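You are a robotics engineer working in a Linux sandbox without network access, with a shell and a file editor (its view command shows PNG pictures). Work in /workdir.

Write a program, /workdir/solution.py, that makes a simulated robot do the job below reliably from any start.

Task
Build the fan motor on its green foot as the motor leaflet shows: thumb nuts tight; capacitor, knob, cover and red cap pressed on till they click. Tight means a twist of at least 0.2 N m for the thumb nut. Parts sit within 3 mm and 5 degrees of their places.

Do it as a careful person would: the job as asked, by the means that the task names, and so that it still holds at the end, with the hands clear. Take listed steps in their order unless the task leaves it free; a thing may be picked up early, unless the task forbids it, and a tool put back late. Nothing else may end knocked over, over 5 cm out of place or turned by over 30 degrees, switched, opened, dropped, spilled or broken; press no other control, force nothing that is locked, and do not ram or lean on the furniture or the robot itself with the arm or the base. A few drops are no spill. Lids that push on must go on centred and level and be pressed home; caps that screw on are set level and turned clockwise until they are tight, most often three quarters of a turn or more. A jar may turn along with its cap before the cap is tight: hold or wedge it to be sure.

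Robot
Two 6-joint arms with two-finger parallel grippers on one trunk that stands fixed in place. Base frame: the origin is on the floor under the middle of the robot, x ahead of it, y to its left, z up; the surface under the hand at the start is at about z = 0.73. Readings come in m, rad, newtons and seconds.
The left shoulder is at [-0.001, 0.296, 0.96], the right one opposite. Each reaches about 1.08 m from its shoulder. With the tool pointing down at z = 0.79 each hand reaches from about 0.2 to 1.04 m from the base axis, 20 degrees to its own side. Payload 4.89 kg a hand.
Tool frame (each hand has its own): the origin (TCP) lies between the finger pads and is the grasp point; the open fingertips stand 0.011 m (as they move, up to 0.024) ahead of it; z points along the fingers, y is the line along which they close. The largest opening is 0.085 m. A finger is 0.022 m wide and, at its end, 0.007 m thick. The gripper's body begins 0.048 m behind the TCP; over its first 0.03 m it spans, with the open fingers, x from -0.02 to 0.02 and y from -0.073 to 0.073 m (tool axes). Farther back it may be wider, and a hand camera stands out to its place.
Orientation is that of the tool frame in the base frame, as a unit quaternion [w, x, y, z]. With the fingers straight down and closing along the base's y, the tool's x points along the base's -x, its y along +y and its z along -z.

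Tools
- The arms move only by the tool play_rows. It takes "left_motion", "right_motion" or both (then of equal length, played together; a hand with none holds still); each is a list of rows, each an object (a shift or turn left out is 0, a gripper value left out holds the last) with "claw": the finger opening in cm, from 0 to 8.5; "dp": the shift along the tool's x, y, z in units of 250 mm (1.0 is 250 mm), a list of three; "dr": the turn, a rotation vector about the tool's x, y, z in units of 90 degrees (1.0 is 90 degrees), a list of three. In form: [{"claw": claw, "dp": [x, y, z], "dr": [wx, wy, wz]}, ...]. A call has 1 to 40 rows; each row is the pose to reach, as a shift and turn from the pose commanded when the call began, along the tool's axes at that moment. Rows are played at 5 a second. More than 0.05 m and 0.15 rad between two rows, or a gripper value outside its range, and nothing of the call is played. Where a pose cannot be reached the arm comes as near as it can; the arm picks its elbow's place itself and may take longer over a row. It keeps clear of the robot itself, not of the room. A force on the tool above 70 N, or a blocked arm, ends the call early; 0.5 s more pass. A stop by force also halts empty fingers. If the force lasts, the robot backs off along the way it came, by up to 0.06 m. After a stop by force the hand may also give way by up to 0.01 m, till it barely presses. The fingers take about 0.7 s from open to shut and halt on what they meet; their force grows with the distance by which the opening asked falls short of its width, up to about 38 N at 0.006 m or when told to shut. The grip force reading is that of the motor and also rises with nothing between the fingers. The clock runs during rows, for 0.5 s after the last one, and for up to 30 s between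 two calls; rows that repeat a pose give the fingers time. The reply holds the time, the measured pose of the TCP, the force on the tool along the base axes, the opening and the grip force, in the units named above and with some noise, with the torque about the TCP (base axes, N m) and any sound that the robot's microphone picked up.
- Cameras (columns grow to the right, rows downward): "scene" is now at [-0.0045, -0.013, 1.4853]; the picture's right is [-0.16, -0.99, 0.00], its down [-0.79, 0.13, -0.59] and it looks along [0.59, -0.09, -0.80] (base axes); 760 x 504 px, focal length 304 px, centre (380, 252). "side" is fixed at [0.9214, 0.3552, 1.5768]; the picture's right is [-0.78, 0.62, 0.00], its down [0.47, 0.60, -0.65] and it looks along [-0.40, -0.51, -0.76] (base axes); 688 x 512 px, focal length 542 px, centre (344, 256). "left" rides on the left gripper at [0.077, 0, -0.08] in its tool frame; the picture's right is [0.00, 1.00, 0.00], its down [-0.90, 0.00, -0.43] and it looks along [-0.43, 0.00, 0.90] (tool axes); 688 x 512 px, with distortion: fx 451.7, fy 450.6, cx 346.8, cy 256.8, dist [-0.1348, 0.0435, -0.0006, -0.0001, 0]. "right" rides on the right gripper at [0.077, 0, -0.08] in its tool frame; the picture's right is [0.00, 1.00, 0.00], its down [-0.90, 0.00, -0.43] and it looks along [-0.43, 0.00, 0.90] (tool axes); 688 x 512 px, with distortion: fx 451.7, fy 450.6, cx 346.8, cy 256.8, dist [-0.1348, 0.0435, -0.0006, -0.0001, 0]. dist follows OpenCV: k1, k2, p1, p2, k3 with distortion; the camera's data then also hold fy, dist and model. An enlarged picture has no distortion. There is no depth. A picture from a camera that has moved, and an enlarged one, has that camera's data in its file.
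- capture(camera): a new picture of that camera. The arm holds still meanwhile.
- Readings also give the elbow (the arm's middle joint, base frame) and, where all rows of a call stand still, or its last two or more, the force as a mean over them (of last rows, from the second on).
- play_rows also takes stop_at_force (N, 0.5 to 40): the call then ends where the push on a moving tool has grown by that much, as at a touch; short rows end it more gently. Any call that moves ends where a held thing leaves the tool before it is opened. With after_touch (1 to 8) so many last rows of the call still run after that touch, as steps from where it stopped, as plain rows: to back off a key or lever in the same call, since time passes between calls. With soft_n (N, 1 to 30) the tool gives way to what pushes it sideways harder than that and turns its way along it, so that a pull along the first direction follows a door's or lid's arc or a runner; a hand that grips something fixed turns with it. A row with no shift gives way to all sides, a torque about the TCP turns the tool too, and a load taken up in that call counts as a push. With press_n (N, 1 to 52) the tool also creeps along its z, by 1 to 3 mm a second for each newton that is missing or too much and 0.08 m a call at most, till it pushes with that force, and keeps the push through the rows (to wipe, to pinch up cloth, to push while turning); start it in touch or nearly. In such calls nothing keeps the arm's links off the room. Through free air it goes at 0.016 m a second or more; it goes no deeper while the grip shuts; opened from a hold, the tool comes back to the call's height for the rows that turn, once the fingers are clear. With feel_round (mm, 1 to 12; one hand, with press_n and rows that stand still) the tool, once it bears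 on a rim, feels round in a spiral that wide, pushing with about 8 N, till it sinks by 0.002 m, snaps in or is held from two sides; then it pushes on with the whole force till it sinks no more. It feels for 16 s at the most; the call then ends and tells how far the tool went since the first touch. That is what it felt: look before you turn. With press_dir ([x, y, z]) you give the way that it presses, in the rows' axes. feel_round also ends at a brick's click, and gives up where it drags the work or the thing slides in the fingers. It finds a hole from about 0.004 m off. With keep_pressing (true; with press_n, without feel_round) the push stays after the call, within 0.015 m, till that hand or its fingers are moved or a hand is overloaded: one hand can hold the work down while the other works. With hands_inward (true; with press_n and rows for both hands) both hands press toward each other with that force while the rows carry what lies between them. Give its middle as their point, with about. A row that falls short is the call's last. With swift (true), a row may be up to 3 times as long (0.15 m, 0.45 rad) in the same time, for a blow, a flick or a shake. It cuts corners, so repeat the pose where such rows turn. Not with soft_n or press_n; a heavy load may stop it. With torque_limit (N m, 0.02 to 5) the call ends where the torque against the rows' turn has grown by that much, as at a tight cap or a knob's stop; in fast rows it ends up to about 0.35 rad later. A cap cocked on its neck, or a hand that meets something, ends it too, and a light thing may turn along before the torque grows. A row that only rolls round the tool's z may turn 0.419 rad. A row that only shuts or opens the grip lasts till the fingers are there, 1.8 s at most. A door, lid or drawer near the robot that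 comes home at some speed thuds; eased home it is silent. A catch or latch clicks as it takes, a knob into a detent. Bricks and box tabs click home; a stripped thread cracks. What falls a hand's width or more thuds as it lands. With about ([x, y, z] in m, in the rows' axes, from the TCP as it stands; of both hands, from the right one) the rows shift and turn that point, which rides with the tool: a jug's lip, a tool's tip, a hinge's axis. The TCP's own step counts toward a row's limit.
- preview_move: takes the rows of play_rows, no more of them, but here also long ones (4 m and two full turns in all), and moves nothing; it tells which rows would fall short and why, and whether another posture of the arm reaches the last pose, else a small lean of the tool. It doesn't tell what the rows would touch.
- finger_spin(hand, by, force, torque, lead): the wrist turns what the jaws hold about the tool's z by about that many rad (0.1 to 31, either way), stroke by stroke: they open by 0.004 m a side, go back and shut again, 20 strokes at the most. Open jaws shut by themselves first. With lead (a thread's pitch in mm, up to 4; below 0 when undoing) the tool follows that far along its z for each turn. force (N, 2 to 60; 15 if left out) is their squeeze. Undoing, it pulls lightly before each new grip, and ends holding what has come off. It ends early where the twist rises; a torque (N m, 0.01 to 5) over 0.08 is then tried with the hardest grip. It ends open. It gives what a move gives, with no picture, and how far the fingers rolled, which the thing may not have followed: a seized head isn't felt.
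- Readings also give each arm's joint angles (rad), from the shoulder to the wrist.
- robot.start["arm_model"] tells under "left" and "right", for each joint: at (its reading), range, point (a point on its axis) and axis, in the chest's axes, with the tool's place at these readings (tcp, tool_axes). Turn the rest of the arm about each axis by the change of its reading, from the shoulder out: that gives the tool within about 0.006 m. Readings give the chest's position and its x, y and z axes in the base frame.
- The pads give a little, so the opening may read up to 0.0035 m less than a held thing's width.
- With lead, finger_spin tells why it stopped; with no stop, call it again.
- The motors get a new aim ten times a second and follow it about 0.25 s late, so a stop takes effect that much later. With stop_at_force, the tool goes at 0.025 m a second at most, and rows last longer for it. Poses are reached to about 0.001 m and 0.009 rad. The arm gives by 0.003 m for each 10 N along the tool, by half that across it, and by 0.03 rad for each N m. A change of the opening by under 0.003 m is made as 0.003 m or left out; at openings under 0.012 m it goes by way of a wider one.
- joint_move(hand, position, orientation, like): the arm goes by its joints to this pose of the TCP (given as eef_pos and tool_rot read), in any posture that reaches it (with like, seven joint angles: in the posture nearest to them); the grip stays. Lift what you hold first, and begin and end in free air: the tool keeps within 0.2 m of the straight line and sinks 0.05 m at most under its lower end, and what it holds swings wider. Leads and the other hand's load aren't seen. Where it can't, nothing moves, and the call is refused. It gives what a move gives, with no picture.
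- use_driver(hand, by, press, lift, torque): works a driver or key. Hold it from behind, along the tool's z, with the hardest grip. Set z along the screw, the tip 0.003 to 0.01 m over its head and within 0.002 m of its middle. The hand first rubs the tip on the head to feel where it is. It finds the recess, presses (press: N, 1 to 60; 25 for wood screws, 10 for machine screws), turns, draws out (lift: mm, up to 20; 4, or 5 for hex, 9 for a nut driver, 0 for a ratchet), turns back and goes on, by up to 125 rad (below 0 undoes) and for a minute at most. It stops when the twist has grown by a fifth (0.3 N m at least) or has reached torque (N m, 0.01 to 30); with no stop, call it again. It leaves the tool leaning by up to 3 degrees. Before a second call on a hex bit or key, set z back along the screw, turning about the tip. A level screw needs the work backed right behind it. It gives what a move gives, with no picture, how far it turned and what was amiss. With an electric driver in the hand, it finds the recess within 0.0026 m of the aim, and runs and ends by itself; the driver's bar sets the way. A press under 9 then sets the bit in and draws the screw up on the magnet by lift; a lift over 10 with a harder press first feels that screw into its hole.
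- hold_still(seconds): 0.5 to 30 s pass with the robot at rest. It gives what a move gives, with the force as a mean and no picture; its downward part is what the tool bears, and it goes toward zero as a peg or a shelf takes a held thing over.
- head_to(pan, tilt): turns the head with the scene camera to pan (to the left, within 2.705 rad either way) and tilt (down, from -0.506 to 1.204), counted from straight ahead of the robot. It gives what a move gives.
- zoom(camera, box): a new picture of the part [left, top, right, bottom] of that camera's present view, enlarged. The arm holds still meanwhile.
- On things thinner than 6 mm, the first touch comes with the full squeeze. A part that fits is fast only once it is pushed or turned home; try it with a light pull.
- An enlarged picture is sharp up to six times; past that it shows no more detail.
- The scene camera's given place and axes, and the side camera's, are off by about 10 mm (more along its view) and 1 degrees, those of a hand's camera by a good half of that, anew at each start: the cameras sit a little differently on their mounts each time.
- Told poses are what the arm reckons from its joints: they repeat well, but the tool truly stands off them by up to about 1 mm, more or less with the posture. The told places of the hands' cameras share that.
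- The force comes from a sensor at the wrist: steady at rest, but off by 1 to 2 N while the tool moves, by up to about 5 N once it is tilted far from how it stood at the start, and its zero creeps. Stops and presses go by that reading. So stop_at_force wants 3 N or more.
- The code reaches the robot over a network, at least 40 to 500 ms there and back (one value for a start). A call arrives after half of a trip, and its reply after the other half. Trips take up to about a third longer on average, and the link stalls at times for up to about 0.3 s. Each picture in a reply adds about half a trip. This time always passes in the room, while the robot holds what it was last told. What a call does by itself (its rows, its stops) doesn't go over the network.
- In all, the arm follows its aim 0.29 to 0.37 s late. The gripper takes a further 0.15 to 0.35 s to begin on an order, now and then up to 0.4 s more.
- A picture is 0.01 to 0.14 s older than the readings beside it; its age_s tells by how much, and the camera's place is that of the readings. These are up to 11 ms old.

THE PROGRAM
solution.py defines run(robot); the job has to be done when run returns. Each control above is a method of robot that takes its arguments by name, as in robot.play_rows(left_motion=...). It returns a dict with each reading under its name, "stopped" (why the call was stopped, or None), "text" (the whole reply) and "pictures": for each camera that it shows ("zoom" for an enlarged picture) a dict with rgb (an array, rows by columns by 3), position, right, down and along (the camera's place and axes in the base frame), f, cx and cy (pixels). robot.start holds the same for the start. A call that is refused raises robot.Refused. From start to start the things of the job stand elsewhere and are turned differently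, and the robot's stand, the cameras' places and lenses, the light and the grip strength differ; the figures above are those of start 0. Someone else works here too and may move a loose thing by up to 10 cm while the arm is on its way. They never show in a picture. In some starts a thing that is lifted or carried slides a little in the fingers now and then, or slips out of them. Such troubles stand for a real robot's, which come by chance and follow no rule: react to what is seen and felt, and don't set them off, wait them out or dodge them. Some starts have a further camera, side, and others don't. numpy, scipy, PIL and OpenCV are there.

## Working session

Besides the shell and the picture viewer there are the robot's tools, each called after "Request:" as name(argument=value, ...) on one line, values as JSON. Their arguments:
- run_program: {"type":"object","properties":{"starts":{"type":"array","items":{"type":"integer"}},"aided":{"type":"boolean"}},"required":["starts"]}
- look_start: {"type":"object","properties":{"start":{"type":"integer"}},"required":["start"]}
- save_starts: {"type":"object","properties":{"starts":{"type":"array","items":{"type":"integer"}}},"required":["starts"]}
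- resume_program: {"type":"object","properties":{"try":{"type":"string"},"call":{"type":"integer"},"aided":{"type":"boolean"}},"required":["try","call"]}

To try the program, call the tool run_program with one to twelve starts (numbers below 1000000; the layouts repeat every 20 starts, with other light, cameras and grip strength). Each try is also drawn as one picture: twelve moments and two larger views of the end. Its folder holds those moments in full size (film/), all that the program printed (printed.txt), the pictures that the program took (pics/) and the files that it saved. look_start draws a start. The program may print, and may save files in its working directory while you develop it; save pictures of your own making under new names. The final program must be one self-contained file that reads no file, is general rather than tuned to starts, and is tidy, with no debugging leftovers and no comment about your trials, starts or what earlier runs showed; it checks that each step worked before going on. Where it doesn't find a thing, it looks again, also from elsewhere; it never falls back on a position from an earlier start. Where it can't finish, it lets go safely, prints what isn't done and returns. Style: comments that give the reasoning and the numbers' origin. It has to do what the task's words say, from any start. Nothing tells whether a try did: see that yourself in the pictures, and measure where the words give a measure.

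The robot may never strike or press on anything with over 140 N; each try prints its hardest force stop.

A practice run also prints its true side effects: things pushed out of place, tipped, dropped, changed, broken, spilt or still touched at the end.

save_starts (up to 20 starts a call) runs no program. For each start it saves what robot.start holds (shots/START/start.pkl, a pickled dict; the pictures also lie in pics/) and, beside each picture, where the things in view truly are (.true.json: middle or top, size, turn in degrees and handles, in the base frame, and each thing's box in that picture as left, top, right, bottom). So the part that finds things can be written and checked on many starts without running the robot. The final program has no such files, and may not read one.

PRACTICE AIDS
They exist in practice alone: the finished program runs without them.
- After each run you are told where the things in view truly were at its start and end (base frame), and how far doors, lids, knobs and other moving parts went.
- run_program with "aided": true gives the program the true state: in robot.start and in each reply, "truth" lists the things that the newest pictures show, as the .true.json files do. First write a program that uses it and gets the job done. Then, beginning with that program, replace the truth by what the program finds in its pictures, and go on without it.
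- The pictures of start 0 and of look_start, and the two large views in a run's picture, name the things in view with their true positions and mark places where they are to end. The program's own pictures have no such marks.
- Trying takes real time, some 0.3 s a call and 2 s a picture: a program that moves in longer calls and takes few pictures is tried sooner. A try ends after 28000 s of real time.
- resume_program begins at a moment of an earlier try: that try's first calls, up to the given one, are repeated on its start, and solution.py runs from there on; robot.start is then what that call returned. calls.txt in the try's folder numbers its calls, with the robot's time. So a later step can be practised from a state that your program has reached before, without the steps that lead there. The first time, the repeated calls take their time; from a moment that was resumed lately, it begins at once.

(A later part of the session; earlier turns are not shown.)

```bash
cd /workdir; cat src/82_job.py; cat dev/harness.py
```

```text
# ---------------------------------------------------------------------------------------------
# Building
# ---------------------------------------------------------------------------------------------

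class Job(Planner):
    def wanted(self):
        return [step.kind for step in STEPS if not step.thing]

    def choose(self, kind):
        """The loose part of a kind that lies best, with its attitude made sure of."""
        for looked in (False, False, True):
            loose = [thing for thing in self.bench.things if thing.kind is kind and not thing.built]
            if not loose:
                if not looked:
                    self.take_stock(self.wanted())
                continue
            thing = min(loose, key=lambda thing: norm(thing.middle - self.bench.foot.p) + 300 * len(thing.failures))
            if thing.examined or thing.pose.tilt < .01 or abs(thing.pose.axis[2]) < .01:
                return thing
            thing = self.look_again(thing)
            if thing:
                return thing
        raise Setback(f'no {kind.name} was found')

    def look_again(self, thing):
        if thing in self.bench.things:
            self.bench.things.remove(thing)
        found = self.search(thing.kind, thing.middle)
        if found and norm(found.middle - thing.middle) < 5:
            found.failures = thing.failures
        return found

    def pick_up(self, thing, plan):
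        """Looks at the part from just above, takes it and lifts it."""
        arm, kind, bench = plan.arm, thing.kind, self.bench
        self.use(arm)
        tool = plan.take.tool
        back = (thing.pose(kind.skin)[:, 2].max() + 25 - tool(Z * fingertip(kind.wide))[2]) / -tool.axis[2]
        thing.failures.append(tool.R)
        self.travel(arm, tool.backed(back), kind.wide)
        view, blockers = arm.look(thing.middle, kind.radius + 8), bench.blockers(thing.middle, thing)
        prior = stiffness((3, 3, .2), (.003, .003, .1 if kind.period or thing.pose.tilt > .1 else 1e-4))
        seen = fit(kind.shape, thing.pose, [view], prior, (3, 2, 1.5, 1, .7, .5), blockers, pivot=kind.middle)
        merit = merit_of(kind, seen, [view], blockers, .6)
        log(f'hover: merit {merit:.2f} colour {colour_match(kind, seen, [view]):.2f} moved', seen.p - thing.pose.p, pz(seen))  # DEV
        dbg(f'hover {kind.name} {merit:.2f}', view, [(kind.shape, seen)], blockers)  # DEV
        if merit < (.45 if thing.examined else .7) or norm(seen(kind.middle) - thing.middle) > 4:
            thing.failures.pop()
            self.look_again(thing)
            raise Setback(f'the {kind.name} was not as it had been seen')
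        thing.pose = seen
        tool = seen.spun(plan.spin) @ plan.hold
        arm.move(arm.toward(tool.backed(back - 15)))
        if not arm.feel(tool) and norm(arm.pose.p - tool.p) > 2:
            log('blocked', arm.pose.p - tool.p)  # DEV
            arm.move(arm.aim.backed(back), stride=15.)
            self.look_again(thing)
            raise Setback(f'the fingers met something on their way to the {kind.name}')
        log('at grasp: err', arm.pose.p - tool.p)  # DEV
        arm.grip(0)
        # Shutting, the fingers centre the part.
        held = arm.pose.inv() @ seen
        arm.load, arm.held = thing, held.shifted(-Y * held(Z * kind.band[1])[1])
        bench.things.remove(thing)
        self.check_load(arm)
        arm.move(arm.aim.shifted(Z * 25), stride=10.)
        self.check_load(arm)

    def sight_load(self, arm):
        """Measures how the part lies in the fingers; True if that is as it was thought to."""
        kind, due = arm.load.kind, arm.pose @ arm.held
        view = arm.look(due(kind.middle), kind.radius + 10)
        due = arm.pose @ arm.held
        grip = due.inv()(arm.pose(Z * (fingertip(kind.width) - 4))) * Z
        tight, loose = stiffness((1, .5, .4), (.008, .02, .02), arm.pose.R), stiffness((3, .7, 3), (.01, .15, .15), arm.pose.R)
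        starts = [(due.spun(by), tight, 1.) for by in ((0, -.13, .13, -.26, .26, -.39, .39) if kind.period else (0,))]
        starts += [(due.turned(arm.pose.R[:, 1] * by, due(grip)).shifted(arm.pose.axis * down), loose, .88)
                   for by, down in ((0, 0), (-.15, 0), (.15, 0), (0, 3))]
        found = []
        for start, prior, odds in starts:
            seen = fit(kind.shape, start, [view], prior, (3, 2, 1.5, 1, .7, .5, .4), pivot=grip, every=2)
            found.append((odds * support(kind.shape, seen, [view]) / kind.shows, seen))
        merit, seen = max(found, key=first)
        slide, swing = norm(seen(grip) - due(grip)), angle_between(seen.axis, due.axis)
        log(f'in hand: merit {merit:.2f} {np.array([m for m, _ in found])} shift', (seen(grip) - due(grip)) @ arm.pose.R, 'turn', np.degrees(rotvec(seen.R @ due.R.T)) @ arm.pose.R)  # DEV
        dbg(f'held {kind.name} {merit:.2f}', view, [(kind.shape, seen)])  # DEV
        if merit > .5:
            arm.held = arm.pose.inv() @ seen
        return merit > .5 and slide < 2.5 and swing < .06

    def sight_foot(self, arm):
        """Measures where the foot is as the arm reckons in this posture; False if it isn't seen."""
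        bench, view, assembly = self.bench, arm.look(), self.bench.assembly()
        load = [(arm.load.kind.shape, arm.pose @ arm.held)] if arm.load else []
        foot = fit(assembly, bench.foot, [view], stiffness((2, 2, .5), (1e-4, 1e-4, .02)), (3, 2, 1.5, 1, .7, .5), load,
                   every=2)
        quality = support(assembly, foot, [view], load)
        log(f'foot: support {quality:.2f} shift', foot.p - bench.foot.p, 'now', pz(foot))  # DEV
        dbg(f'foot {quality:.2f}', view, [(assembly, foot)], load)  # DEV
        if quality > .3:
            bench.move_foot(foot)
        return quality > .3

    def sight_seat(self, arm, step):
        """Measures the foot and the part's mate; gives the seat where it is entered and where it ends."""
        if not self.sight_foot(arm):
            raise Setback('the foot is not where it was')
        bench, load = self.bench, [(arm.load.kind.shape, arm.pose @ arm.held)]
        seat = bench.foot @ step.seat
        if step.kind is NUT:
            top = seat.p + Z * step.entry
            view, blockers = arm.look(top, 30), bench.blockers(top, FOOT) + load
            foot = fit(FOOT, bench.foot, [view], stiffness((.5, .5, .05), 1e-4), (1, .7, .5, .4), blockers)
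            log(f'stud: support {support(FOOT, foot, [view], blockers):.2f} moved', (foot.p - bench.foot.p) @ arm.pose.R)  # DEV
            dbg('stud', view, [(FOOT, foot)], blockers)  # DEV
            seat = foot @ step.seat
        if not step.mate:
            return seat, seat
        mate = next(thing for thing in bench.things if thing.built and thing.kind is step.mate)
        kind = mate.kind
        top = mate.pose(Z * kind.height)
        view = arm.look(top - Z * 10, 35) if kind is ROTOR else arm.look(mate.middle, kind.radius + 5)
        # The rotor stands in its lower bearing, and may lean within the stator.
        prior, pivot = standing(kind, .6, .15, .02, .015 if kind is ROTOR else .003), Z * 14 * (kind is ROTOR)
        blockers = bench.blockers(top, mate) + load
        seen = fit(kind.shape, mate.pose, [view], prior, (2, 1.5, 1, .7, .5, .4), blockers, pivot=pivot)
        quality = support(kind.shape, seen, [view], blockers)
        log(f'mate: support {quality:.2f} top moved', seen(Z * kind.height) - top, 'off', bench.foot.inv()(seen(Z * kind.height)) - step.seat.p)  # DEV
        dbg('mate', view, [(kind.shape, seen)], blockers)  # DEV
        if quality > .25:
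            mate.pose = seen
        entry = seat.shifted((mate.pose(Z * kind.height) - seat.p) * [1, 1, 0])
        return entry, seat if step.kind is SILVER else entry

    def let_go(self, arm):
        """Opens the fingers a little and draws them straight up; the part is entered where it was let go."""
        thing, kind = arm.load, arm.load.kind
        thing.pose, arm.load = arm.pose @ arm.held, None
        self.bench.things.append(thing)
        arm.grip(min(kind.wide, kind.width + 6))
        self.draw_back(arm, thing)
        return thing

    def draw_back(self, arm, thing):
        cloud = self.bench.cloud()
        top = cloud[np.linalg.norm((cloud - thing.middle)[:, :2], axis=1) < 60, 2].max()
        lift = max(top + 20 - arm.aim(hand_skin(round(arm.opening)))[:, 2].min(), 20)
        arm.move(arm.aim.shifted(Z * lift), stride=15.)

    def set_down(self, arm, pose):
        """Lowers the load till it stands on the table, or on the board if that is there."""
        self.travel(arm, pose.shifted(Z * 25) @ arm.held.inv())
        self.sight_load(arm)
        arm.move(arm.toward(pose.shifted(Z * 18) @ arm.held.inv()))
        arm.feel(pose.shifted(-Z * 8) @ arm.held.inv(), 4.)
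        self.bench.used.append(pose(arm.load.kind.middle))
        return self.let_go(arm)

    def stage(self, thing, plan):
        self.pick_up(thing, plan)
        self.set_down(plan.arm, plan.put.frame.spun(-plan.spin))
        thing.failures = []
        self.look_again(thing)

    def insert(self, arm, step, spin):
        """Lowers the load onto its seat; where it catches, it is lifted and tried a little to the side."""
        kind = step.kind

        def tool(seat, height):
            return seat.spun(spin).shifted(Z * height) @ arm.held.inv()

        # From 35 mm up the camera sees past the part to its mate.
        self.travel(arm, tool(self.bench.foot @ step.seat, step.entry + (35 if step.mate is ROTOR else 12)))
        steady = self.sight_load(arm)
        entry, seat = self.sight_seat(arm, step)
        # A click or a thread holds a part a little above its seat.
        high = {'click': step.entry - .8, 'screw': 8.}.get(step.finish, 1.5)
        across = unit(arm.pose.R[:, 1] * [1, 1, 0])
        along = np.cross(across, Z)
        for dx, dy in ((0, 0), (.8, 0), (-.8, 0), (0, .8), (0, -.8), (1.6, 0), (-1.6, 0), (0, 1.6), (0, -1.6)):
            aside = dx * along + dy * across
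            arm.move(arm.toward(tool(entry.shifted(aside), step.entry + 4)))
            if seat is not entry and arm.feel(tool(entry.shifted(aside), step.entry - 12)) or seat is entry:
                if seat is not entry:
                    arm.move(arm.toward(tool(seat.shifted(aside), step.entry - 13)))
                arm.feel(tool(seat.shifted(aside), -3))
            self.check_load(arm)
            height = (arm.pose @ arm.held).p[2] - seat.p[2]
            log(f'down {dx} {dy}: height {height:.2f} off', ((arm.pose @ arm.held).p - seat.p)[:2], 'force', arm.force, steady)  # DEV
            if height < high:
                return
            arm.move(arm.aim.shifted(Z * (step.entry + 4 - height)), stride=15.)
        raise Setback(f'the {kind.name} would not go onto its seat')

    def click_home(self, arm, step, clicks):
        """Pushes the load down, harder each time, till it clicks."""
        for force in (12, 20, 28, 36):
            if arm.clicks > clicks:
                break
            height = (arm.pose @ arm.held).p[2] - TABLE - step.seat.p[2]
            # The arm gives by 0.3 mm for each N.
            arm.feel(arm.pose.shifted(-Z * (height + 2 + .35 * force)), force)
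            log(f'pressed {force}: height', (arm.pose @ arm.held).p[2] - TABLE - step.seat.p[2], arm.clicks - clicks)  # DEV
        return arm.clicks > clicks

    def screw_down(self, arm, step):
        """Turns the nut in strokes of nearly a whole turn till it is tight."""
        kind, nut = step.kind, arm.pose @ arm.held
        tool = upright(nut.p + Z * (kind.tips[0] + fingertip(kind.width)), lean_and_yaw(arm.pose.R)[1]) @ Pose(R=DOWN)
        arm.grip(kind.width + 6)
        arm.move(arm.toward(tool))
        arm.held = arm.pose.inv() @ nut
        for stroke in range(14):
            arm.grip(kind.width + 6)
            arm.roll(arm.twist(arm.aim) - 2.8)
            zero = arm.torque[2]
            arm.grip(0)
            self.check_load(arm)
            # The thread's pitch is just under 1 mm.
            free = arm.roll(5.6, .85, torque_limit=.15)
            log(f'stroke {stroke} free {free} twist {arm.twist(arm.pose):.2f} height {(arm.pose @ arm.held).p[2] - TABLE - 100:.2f}', arm.force, arm.torque)  # DEV
            if not free and self.tighten(arm, zero):
                return True
        return False

    def tighten(self, arm, zero):
        """Turns on in short steps, reading the twist at rest; it grows by about 0.3 N m for each rad."""
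        twist = best = 0.
        while arm.twist(arm.aim) > -2.7 and twist < .3:
            arm.roll(min(np.clip(2 * (.33 - twist), .12, .35), arm.twist(arm.aim) + 2.85), rest=2)
            before, twist = twist, arm.torque[2] - zero
            best = max(best, twist)
            log(f'   tighten {twist:.3f} at {arm.twist(arm.pose):.2f}')  # DEV
            # Where it grows no more, the fingers slip.
            if best > .24 and twist < before + .01:
                break
        return best > .24

    def sits(self, arm, thing, step):
        """Looks whether a part that was let go is on its seat, and notes how it sits."""
        bench, kind = self.bench, thing.kind
        view, blockers = arm.look(thing.middle, kind.radius + 20), bench.blockers(thing.middle, thing)
        seat = bench.foot @ step.seat
        seat = seat.spun(thing.pose.yaw - seat.yaw - (wrap(thing.pose.yaw - seat.yaw, kind.period) if kind.period else 0))
        seen = fit(kind.shape, seat, [view], standing(kind, 1., .7, .02, .02), (2, 1.5, 1, .7, .5), blockers, pivot=kind.middle)
        merit = support(kind.shape, seen, [view], blockers) / kind.shows
        log(f'after: merit {merit:.2f} rel. seat', seat.inv()(seen.p), 'tilt %.1f' % math.degrees(seen.tilt))  # DEV
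        dbg(f'built {kind.name} {merit:.2f}', view, [(kind.shape, seen)], blockers)  # DEV
        thing.pose = seat
        return merit > .4

    def attempt(self, step):
        """Builds a part in, or brings it a stage nearer to that."""
        thing = self.choose(step.kind)
        plan = self.plan_building(thing, step)
        if not plan:
            plan = self.plan_staging(thing, step)
            if not plan:
                thing, plan = self.plan_room(thing)
            log_plan('stage', thing, plan)  # DEV
            self.stage(thing, plan)
            return
        log_plan('build', thing, plan)  # DEV
        arm, clicks = plan.arm, plan.arm.clicks
        spin = plan.put.frame.yaw - (self.bench.foot @ step.seat).yaw - plan.spin
        self.pick_up(thing, plan)
        self.insert(arm, step, spin)
        fast = self.screw_down(arm, step) if step.finish == 'screw' else (
            self.click_home(arm, step, clicks) if step.finish == 'click' else True)
        self.let_go(arm)
        thing.built, step.thing = True, thing
        ok = self.sits(arm, thing, step)
        if not (ok and fast): print('  DOUBT', step.kind.name, ok, fast)  # DEV

    def plan_room(self, thing):
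        """A neighbour that hems a part in, and a way to move it aside."""
        skin = cKDTree(thing.pose(thing.kind.skin))
        gaps = [(skin.query(other.pose(other.kind.skin))[0].min(), other) for other in self.bench.things
                if other is not thing and not other.built]
        for gap, other in sorted(gaps, key=first):
            plan = self.plan_staging(other) if gap < 60 else None
            if plan:
                return other, plan
        self.look_again(thing)
        raise Setback(f'no way was found to take the {thing.kind.name}')

    def recover(self):
        """After a setback, sets down what is still held and looks for what was lost."""
        for arm in self.arms:
            thing = arm.load
            if not thing:
                continue
            if arm.opening > thing.kind.width - 6 and arm.opening < thing.kind.width + 3:
                spot = self.bench.free_spots(thing.kind, None)[0]
                self.set_down(arm, upright(spot, (arm.pose @ arm.held).yaw))
            else:
                thing.pose, arm.load = arm.pose @ arm.held, None
                arm.grip(thing.kind.wide)
                arm.move(arm.aim.shifted(Z * 40), stride=15.)
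                thing.pose = thing.pose.shifted(Z * (TABLE - thing.kind.bottom(thing.pose)))
            self.look_again(thing)

    def build(self):
        if not self.bench.foot:  # DEV
            self.take_stock(self.wanted(), self.get_bearings())
        for step in STEPS:
            if not step.thing: save_state(self, STEPS.index(step))  # DEV
            for _ in range(12):
                if step.thing:
                    break
                try:
                    self.recover()
                    self.attempt(step)
                except Setback as setback:
                    print(f'Trying again: {setback}.')
                    log('SETBACK', setback)  # DEV
            if not step.thing:
                raise Setback(f'the {step.kind.name} could not be built in')
            if STEPS.index(step) == OPT.get('last'): return  # DEV


def run(robot):
    job = Job(robot)
    job = dev_job(robot)  # DEV
    try:
        job.build()
        print('The fan motor is built.')
    except Setback as setback:
        print(f'Stopped: {setback}. Not built in: {", ".join(kind.name for kind in job.wanted())}.')
    except Exception: log(traceback.format_exc()); print(traceback.format_exc()[-700:])  # DEV
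    for arm in job.arms:
        job.park(arm)
# ---- development harness ----
import pickle, time, os, json, traceback
np.set_printoptions(precision=2, suppress=True, linewidth=200)
LOG = open('log.txt', 'w')
T0 = time.time()
def log(*a): print(*a, file=LOG, flush=True)
def pz(P): return f'{P.p} lean {np.degrees(shortest_turn(Z, P.axis if P.axis[2] > -.3 else -P.axis))[:2]} yaw {math.degrees(P.yaw if P.axis[2] > -.3 else lean_and_yaw(P.R)[1]):.1f}'
class Proxy:
    def __init__(s, robot, n=0): s.robot = robot; s.start = robot.start; s.Refused = robot.Refused; s.n = n; s.t = 0
    def __getattr__(s, name):
        def call(**kw):
            t = time.time(); s.n += 1
            r = getattr(s.robot, name)(**kw)
            s.t = r.get('time_s', s.t)
            opts = {k: v for k, v in kw.items() if not k.endswith('_motion')}
            line = f'#{s.n} [{time.time()-T0:.0f}s +{time.time()-t:.1f}] {name} {opts if name not in ("zoom",) else kw["camera"]}'
            for h in ('left', 'right'):
                if (h + '_motion' in kw or kw.get('hand') == h) and h + '_eef_pos' in r:
                    m = kw.get(h + '_motion', [{}])
                    line += f' {h[0].upper()} n={len(m)} claw={m[-1].get("claw", -1):.2f} t={r["time_s"]} p={np.array(r[h+"_eef_pos"])*1000} f={r[h+"_wrist_force"]} tq={r[h+"_torque"]} w={r[h+"_grip_width"]*1000:.1f} g={r[h+"_grasp_force"]}'
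            if name not in ('zoom', 'capture'):
                extra = [l for l in r['text'].split('\n') if l and not l.startswith(('left_', 'right_', 'time_s', 'chest', 'head', 'left joints', 'right joints'))]
                if name == 'preview_move' and 'fall short' not in r['text']: extra = ['ok']
                if extra: line += '\n       ' + ' | '.join(extra)[:420]
            if name != 'preview_move' or 'fall short' in r['text']: log(line)
            return r
        return call
NDBG = [0]
def dbg(name, view, items, blockers=()):
    im = view.rgb.copy(); cols = [(0,255,0),(255,0,255),(0,255,255),(255,0,0),(0,0,255)]
    for k, (sh, po) in enumerate(items):
        for u, v in view.edges(sh, po, blockers)[1]: cv2.circle(im, (int(round(u*8)), int(round(v*8))), 6, cols[k % 5], -1, cv2.LINE_AA, 3)
    NDBG[0] += 1
    cv2.putText(im, f'{NDBG[0]} {name}', (5, 20), 0, .6, (255, 255, 255), 2)
    os.makedirs('dbg', exist_ok=True); cv2.imwrite(f'dbg/{NDBG[0]:03d}_{name.replace(" ", "_")}.jpg', im[..., ::-1])
    def nm(sh): return [(nm(a), plain(b)) for a, b in sh.parts] if isinstance(sh, Assembly) else 'FOOT' if sh is FOOT else next(k.name for k in KINDS_BY_NAME.values() if k.shape is sh)
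    if not name.startswith('examine'):
        os.makedirs('dbgv', exist_ok=True); v = view
        pickle.dump(dict(png=cv2.imencode('.png', v.rgb)[1], camera=plain(v.camera), tool=plain(v.tool), opening=v.opening, f=v.f, centre=v.centre, wood=v.arm.wood,
                         items=[(nm(a), plain(b)) for a, b in items], blockers=[(nm(a), plain(b)) for a, b in blockers]), open(f'dbgv/{NDBG[0]:03d}_{name.replace(" ", "_")}.pkl', 'wb'))
KINDS_BY_NAME = {k.name: k for k in globals().values() if isinstance(k, Kind)}
def plain(P): return (P.p, P.R)
OPT = json.load(open('/workdir/dev/opt.json'))
def save_state(job, tag):
    b = job.bench
    st = dict(n=job.robot.n, foot=plain(b.foot), clutter=b.clutter.astype(np.float32), sites=b.sites, used=b.used,
              things=[(t.kind.name, plain(t.pose), t.built, t.examined) for t in b.things],
              steps=[b.things.index(s.thing) if s.thing else None for s in STEPS],
              arms=[(plain(a.mount), plain(a.aim), a.bias, a.wood, a.lens.p, a.lens.R, a.focal) for a in job.arms])
    json.dump(dict(t=job.robot.t, p=job.arms[0].pose.p.tolist()), open(f'state_{tag}.json', 'w'))
def load_state(job, path):
    st = pickle.load(open(path, 'rb')); b = job.bench; job.robot.n = st['n']
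    b.foot = Pose(*st['foot']); b.clutter = st['clutter'].astype(float); b.things = []; b.sites = st['sites']; b.used = st['used']
    for name, P, built, ex in st['things']:
        t = Thing(KINDS_BY_NAME[name], Pose(*P)); t.built = built; t.examined = ex; b.things.append(t)
    for s, i in zip(STEPS, st['steps']): s.thing = None if i is None else b.things[i]
    for a, (m, aim, bias, wood, lp, lR, f) in zip(job.arms, st['arms']):
        a.mount = Pose(*m); a.aim = Pose(*aim); a.bias = bias; a.wood = wood; a.lens = Pose(lp, lR); a.focal = f; a.pose = a.pose.shifted(bias)
def dev_job(robot):
    proxy = Proxy(robot)
    if robot.start['time_s'] > 1:
        proxy.start = dict(robot.start); proxy.start['pictures'] = pickle.load(open('/workdir/shots/0/start.pkl', 'rb'))['pictures']
    job = Job(proxy)
    if robot.start['time_s'] > 1: load_state(job, '/workdir/runs/' + OPT['resume'])
    return job
NDUMP = [0]
def dump_views(views, name):
    NDUMP[0] += 1; os.makedirs('views', exist_ok=True); log(f'dump {NDUMP[0]} {name}')
    pickle.dump([dict(png=cv2.imencode('.png', v.rgb)[1], camera=plain(v.camera), tool=plain(v.tool), opening=v.opening, f=v.f, centre=v.centre, wood=v.arm.wood) for v in views], open(f'views/{NDUMP[0]}_{name}.pkl', 'wb'))
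def log_plan(what, thing, plan):
    lean = math.degrees(math.atan2(-plan.hold.axis[0], -plan.hold.axis[2]))
    log(f'PLAN {what} {thing.kind.name} {plan.arm.side} lean {lean:.0f} tip {plan.hold(Z * fingertip(thing.kind.width))[2]:.1f} crowd {plan.take.crowding:.2f} {plan.put.crowding:.2f}\n    take', pz(plan.take.tool), '\n    put', pz(plan.put.tool))
```

```bash
cd /workdir; cat dev/lg; for s in 2 12 9 7 13 6 1 8; do echo "== $s"; grep -E "stroke|tighten" runs/020_start$s/log.txt | awk '{ if ($1=="stroke") printf "\nS%s %s h%s |", $2,$4,$8; else printf " %s@%s", $2,$4}' | grep -v "True h[0-9.-]* |$" | cut -c1-260; echo; done
```

```text
#!/bin/bash
# lg RUN.START [from-pattern [lines]] : the log without the calls;  LG=1 keeps the calls
a=${1%.*}; b=${1#*.}; f=$(printf "/workdir/runs/%03d_start%s/log.txt" $a $b)
if [ -z "$LG" ]; then c="grep -v ^#\|^.......[^ ]*zzz"; grep -v '^#\|^       ' $f; else cat $f; fi | awk -v p="$2" -v n="${3:-9999}" 'p==""||$0~p{s=1} s&&k++<n' | cut -c1-${W:-175}
== 2

S6 False h0.63 | 0.140@-2.20 0.190@-2.55 0.200@-2.83
S7 False h0.83 | 0.100@2.22 0.210@1.87 0.070@1.63 0.180@1.28 0.110@0.98 0.140@0.63 0.190@0.28 -0.010@-0.01 0.150@-0.35 0.240@-0.70 0.170@-0.88
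S6 False h0.56 | 0.140@-1.32 0.190@-1.67 0.010@-1.95 0.220@-2.30 0.020@-2.53 0.160@-2.84
S7 False h0.36 | 0.050@2.23 0.140@1.88 0.200@1.54 0.110@1.27 0.250@0.93 0.140@0.76
S6 False h-0.19 | 0.190@-2.24 0.060@-2.52 0.230@-2.84
S7 False h0.02 | 0.080@2.20 0.150@1.86 0.150@1.50 0.040@1.15 0.140@0.81 0.090@0.46 0.000@0.10 0.130@-0.25 0.120@-0.59 0.070@-0.95 0.180@-1.29 0.060@-1.60 0.120@-1.95 0.190@-2.29 0.060@-2.58 0.240@-2.84
S8 False h-0.38 | 0.200@2.43 0.040@2.17 0.110@1.82 0.180@1.47 0.030@1.16 0.250@0.82 0.130@0.66
S6 False h-0.50 | 0.180@-2.09 0.010@-2.39 0.160@-2.73
S7 False h-0.70 | 0.130@2.40 0.160@2.05 0.070@1.71 0.110@1.35 0.180@1.01 0.030@0.70 0.140@0.36 0.240@0.01 0.200@-0.17

== 12

S6 False h-0.63 | 0.310@-2.29
S6 False h0.26 | 0.160@-1.30 0.300@-1.64
S6 False h-0.30 | 0.340@-2.23
S6 False h-0.40 | 0.070@-2.00 0.320@-2.35

== 9

S6 False h-0.49 | 0.190@-2.33 0.330@-2.60
S6 False h-0.18 | 0.200@-1.53 0.310@-1.78
S6 False h0.17 | 0.350@-2.12
S6 False h-0.00 | 0.310@-2.10

== 7

S6 False h0.09 | 0.290@-2.66 0.190@-2.78
S6 False h1.76 | 0.220@-1.55 0.220@-1.77 0.110@-2.00 0.200@-2.34 0.060@-2.60 0.200@-2.81
S7 False h1.56 | 0.180@2.47 0.100@2.17 0.260@1.83 0.130@1.68
S6 False h0.02 | 0.110@-2.14 0.200@-2.48 0.020@-2.75
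S7 False h-0.08 | 0.120@2.49 0.250@2.14 0.120@1.97
S6 False h0.17 | 0.210@-2.02 0.090@-2.27 0.170@-2.61 0.060@-2.80
S7 False h0.17 | 0.100@2.46 0.240@2.11 0.100@1.92

== 13

S6 False h-0.27 | 0.290@-2.38 0.340@-2.50
S6 False h-0.17 | 0.180@-1.44 0.330@-1.74
S6 False h0.76 | 0.180@-2.13 0.310@-2.42
S6 False h0.04 | 0.270@-2.11 0.260@-2.23

== 6

S6 False h0.11 | 0.320@-2.23
S6 False h0.17 | 0.210@-1.27 0.330@-1.50
S6 False h0.36 | 0.190@-2.13 0.160@-2.41 0.090@-2.75
S7 False h0.36 | 0.110@2.46 0.250@2.11 0.140@1.95

== 1

== 8
```

```bash
cd /workdir; cat dev/vtools.py dev/ed.py; cat dev/t17.py; cat dev/t18.py
```

```text
import sys,pickle,glob,json,os,time
def load_src(*names):
    g={}
    for f in sorted(glob.glob('/workdir/src/*.py')):
        if not names or any(os.path.basename(f).startswith(n) for n in names):
            exec(compile(open(f).read(),f,'exec'),g)
    return g
def draw(view,items,blockers=(),scale=1):
    import cv2,numpy as np
    im=cv2.resize(view.rgb,None,fx=scale,fy=scale,interpolation=cv2.INTER_CUBIC) if scale!=1 else view.rgb.copy()
    cols=[(0,255,0),(255,0,255),(0,255,255),(255,0,0),(0,0,255)]
    for k,(sh,po) in enumerate(items):
        _,px,_,_,w=view.edges(sh,po,blockers)
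        for u,v in (px+.5)*scale-.5: cv2.circle(im,(int(round(u*8)),int(round(v*8))),7,cols[k%5],-1,cv2.LINE_AA,3)
    return im
def sheet(ims,name,cols=2,size=None):
    import cv2,numpy as np
    size=size or (ims[0].shape[1],ims[0].shape[0])
    ims=[cv2.resize(i,size,interpolation=cv2.INTER_AREA) for i in ims]
    while len(ims)%cols: ims.append(ims[0]*0)
    cv2.imwrite('/workdir/pics/'+name+'.png',np.vstack([np.hstack(ims[i:i+cols]) for i in range(0,len(ims),cols)])[...,::-1])
def load_views(g,path):
    out=[]
    for d in pickle.load(open(path,'rb')):
        tool=g['Pose'](*d['tool']);told=g['Pose'](*d['told'])
        v=g['View'](d['rgb'],told,d['f'],d['centre'],[(g['hand_shape'](round(d['opening']),False),tool)])
        v.told,v.tool,v.opening,v.side=told,tool,d['opening'],d['side'];out.append(v)
    return out
def survey_of(g,r):
    M=pickle.load(open('/workdir/dev/mounts2.pkl','rb'))
    if isinstance(r,int): r=[k for k in M if k.endswith('_start%d'%r)][-1]
    S=load_views(g,'/workdir/'+r+'/survey.pkl');P=g['Pose']
    mid=(M[r]['left'][0][0]+M[r]['right'][0][0])/2;mid[2]=730
    for v in S:
        b=mid-M[r][v.side][0][0]
        v.camera=(v.told@P(*M[r][v.side][1])).shifted(b);v.blockers=[(v.blockers[0][0],v.tool.shifted(b))]
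    import types,numpy as np
    foot=P(mid,M[r]['right'][0][1]);gx,gy=np.meshgrid(np.arange(-200,200,5.),np.arange(-450,250,5.));pts=foot(np.column_stack([gx.ravel(),gy.ravel(),0*gx.ravel()]))
    for side in('left','right'):
        V=[v for v in S if v.side==side];arm=types.SimpleNamespace(wood=np.median(np.vstack([g['colours_at'](v,pts) for v in V]),0))
        for v in V: v.arm=arm
    return S,foot
def topmap(pts,foot,scale=.8,low=(-280,-640),high=(420,360)):
    import cv2,numpy as np
    H,W=int((high[0]-low[0])*scale),int((high[1]-low[1])*scale)
    im=np.zeros((H,W,3),np.uint8);pts=pts[np.argsort(pts[:,2])]
    col=cv2.applyColorMap(np.uint8(np.clip(np.sqrt(np.maximum(pts[:,2:]-730,0)/280),0,1)*255),cv2.COLORMAP_TURBO)[:,0,::-1]
    r=((high[0]-(pts[:,0]-foot.p[0]))*scale).astype(int);c=((high[1]-(pts[:,1]-foot.p[1]))*scale).astype(int)
    ok=(r>=0)&(r<H-1)&(c>=0)&(c<W-1)
    for a,b in((0,0),(0,1),(1,0),(1,1)): im[r[ok]+a,c[ok]+b]=col[ok]
    return im
NAMES={'ball bearing':'bearing','wound stator':'stator','shaft sleeve':'sleeve','dust collar':'collar','fan wheel':'fan','shaft cap':'red cap'}
def truth_of(s):
    import numpy as np
    out=[]
    for f in glob.glob(f'/workdir/shots/{s%20}/pics/*.true.json'):
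        for t in json.load(open(f))['things']:
            n=NAMES.get(t['name'],t['name']);c=np.array(t['centre'])*1000
            if not any(n==m and np.linalg.norm(c-d)<5 for m,d,_ in out): out.append((n,c,t['tilt']))
    return out
def _view(g,d):
    import cv2,types
    P=g['Pose'];tool=P(*d['tool'])
    v=g['View'](cv2.imdecode(d['png'],1),P(*d['camera']),d['f'],d['centre'],[(g['hand_shape'](round(d['opening']),False),tool)],types.SimpleNamespace(wood=d['wood']))
    v.tool,v.opening=tool,d['opening'];return v
def dumped(g,path): return [_view(g,d) for d in pickle.load(open(path,'rb'))]
def shape_named(g,n):
    if isinstance(n,list): return g['Assembly']([(shape_named(g,a),g['Pose'](*b)) for a,b in n])
    return g['FOOT'] if n=='FOOT' else kind_named(g,n).shape
def kind_named(g,n): return next(k for k in g.values() if isinstance(k,g['Kind']) and k.name==n)
def dbgv(g,path):
    d=pickle.load(open(path,'rb'));f=lambda L:[(shape_named(g,a),g['Pose'](*b)) for a,b in L]
    return _view(g,d),f(d['items']),f(d['blockers'])
def bench_of(g,path):
    st=pickle.load(open(path,'rb'));b=g['Bench']();P=g['Pose']
    b.foot=P(*st['foot']);b.clutter=st['clutter'].astype(float);b.sites=st['sites'];b.used=st['used']
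    for name,p,built,ex in st['things']:
        t=g['Thing'](kind_named(g,name),P(*p));t.built=built;t.examined=ex;b.things.append(t)
    return b
def rss(tag=''):
def sub(path,a,b,count=1):
    path='/workdir/src/'+[f for f in __import__('os').listdir('/workdir/src') if f.startswith(path)][0] if path[0].isdigit() else path
    s=open(path).read(); assert a in s,(path,a); open(path,'w').write(s.replace(a,b,count))
def between(path,a,b,new):
    path='/workdir/src/'+[f for f in __import__('os').listdir('/workdir/src') if f.startswith(path)][0] if path[0].isdigit() else path
    s=open(path).read(); i=s.index(a); j=s.index(b,i+1) if b else len(s); open(path,'w').write(s[:i]+new+s[j:])
import sys;sys.path.insert(0,'dev')
from vtools import *
G=load_src();globals().update(G)
np.set_printoptions(precision=1,suppress=True,linewidth=200)
K={k.name:k for k in G.values() if isinstance(k,Kind)}
class Fake:
    start=pickle.load(open('shots/0/start.pkl','rb'))
    def preview_move(s,**k): return {'text':'ok'}
ims=[]
for s in sys.argv[1:]:
    fp,fR,th,rel=pickle.load(open(f'dev/scene{s}.pkl','rb'))
    job=Job(Fake());b=job.bench;b.foot=Pose(fp,fR);b.clutter=spread_evenly(rel[rel[:,2]>735],2.5);b.forget(b.foot(FOOT_SKIN));b.drop_specks()
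    for a in job.arms: a.aim=a.pose=a.rest
    for n,p,R in th:
        P=Pose(p,R)
        if P.tilt<.25 and n!='cover': P=P.turned(shortest_turn(P.axis,Z),P(K[n].middle))
        b.add(K[n],at_rest(K[n],P))
    extra={'8':(ROTOR,(594,152,751.7),90,None),'12':(ROTOR,(509.5,88,751.7),90,None),'13':(ROTOR,(868,181,767),58.5,0)}.get(s)
    if extra:
        S,foot=survey_of(G,int(s));at=vec(*extra[1]);sv=Survey(S,at-130,at+130)
        b.add(ROTOR,at_rest(ROTOR,max(sv.candidates(ROTOR,False,b,4)+sv.candidates(ROTOR,True,b,40),key=first)[1]))
    b.drop_specks();ims.append(topmap(b.clutter,b.foot,.6))
    out=[]
    for st in STEPS:
        loose=[t for t in b.things if t.kind is st.kind and not t.built]
        if not loose: out.append('-');continue
        th=loose[0];t=time.time();p=job.plan_building(th,st);w=''
        if not p: p=job.plan_staging(th,st);w='STAGE '
        d=time.time()-t
        if p:
            lean=math.degrees(math.atan2(-p.hold.axis[0],-p.hold.axis[2]))
            if w or lean or p.take.crowding>1.: print(s,w+st.kind.name,th.middle,round(math.degrees(th.pose.tilt)),p.arm.side,f'lean {lean:.0f} tip {p.hold(Z*fingertip(st.kind.width))[2]:.1f} tilts {math.degrees(p.take.tilt):.0f} {math.degrees(p.put.tilt):.0f} crowd {p.take.crowding:.2f} {p.put.crowding:.2f} {d:.1f}s',p.put.frame.p if w else '')
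        else: print(s,'NO PLAN',st.kind.name,th.middle,f'{d:.1f}s')
        th.pose=b.foot@st.seat;th.built=True
sheet(ims,'t',3)
import sys;sys.path.insert(0,'dev')
from vtools import *
rss('py')
G=load_src('1','2','3','4','5','6');globals().update(G);rss('src')
S=dumped(G,'runs/018_start0/views/1_survey.pkl');rss('views %d'%len(S))
b=bench_of(G,'runs/018_start0/state_0.pkl');b.things=[];foot=b.foot;t=time.time()
sv=Survey(S,foot.p+(-300,-630,0),foot.p+(450,400,0),300.);rss('survey %.0f'%(time.time()-t))
b.map_clutter(sv);rss('clutter %.0f'%(time.time()-t))
b.identify(sv,[s.kind for s in STEPS]);rss('identify %.0f'%(time.time()-t))
print(len(b.things),cv2.getNumThreads())
```

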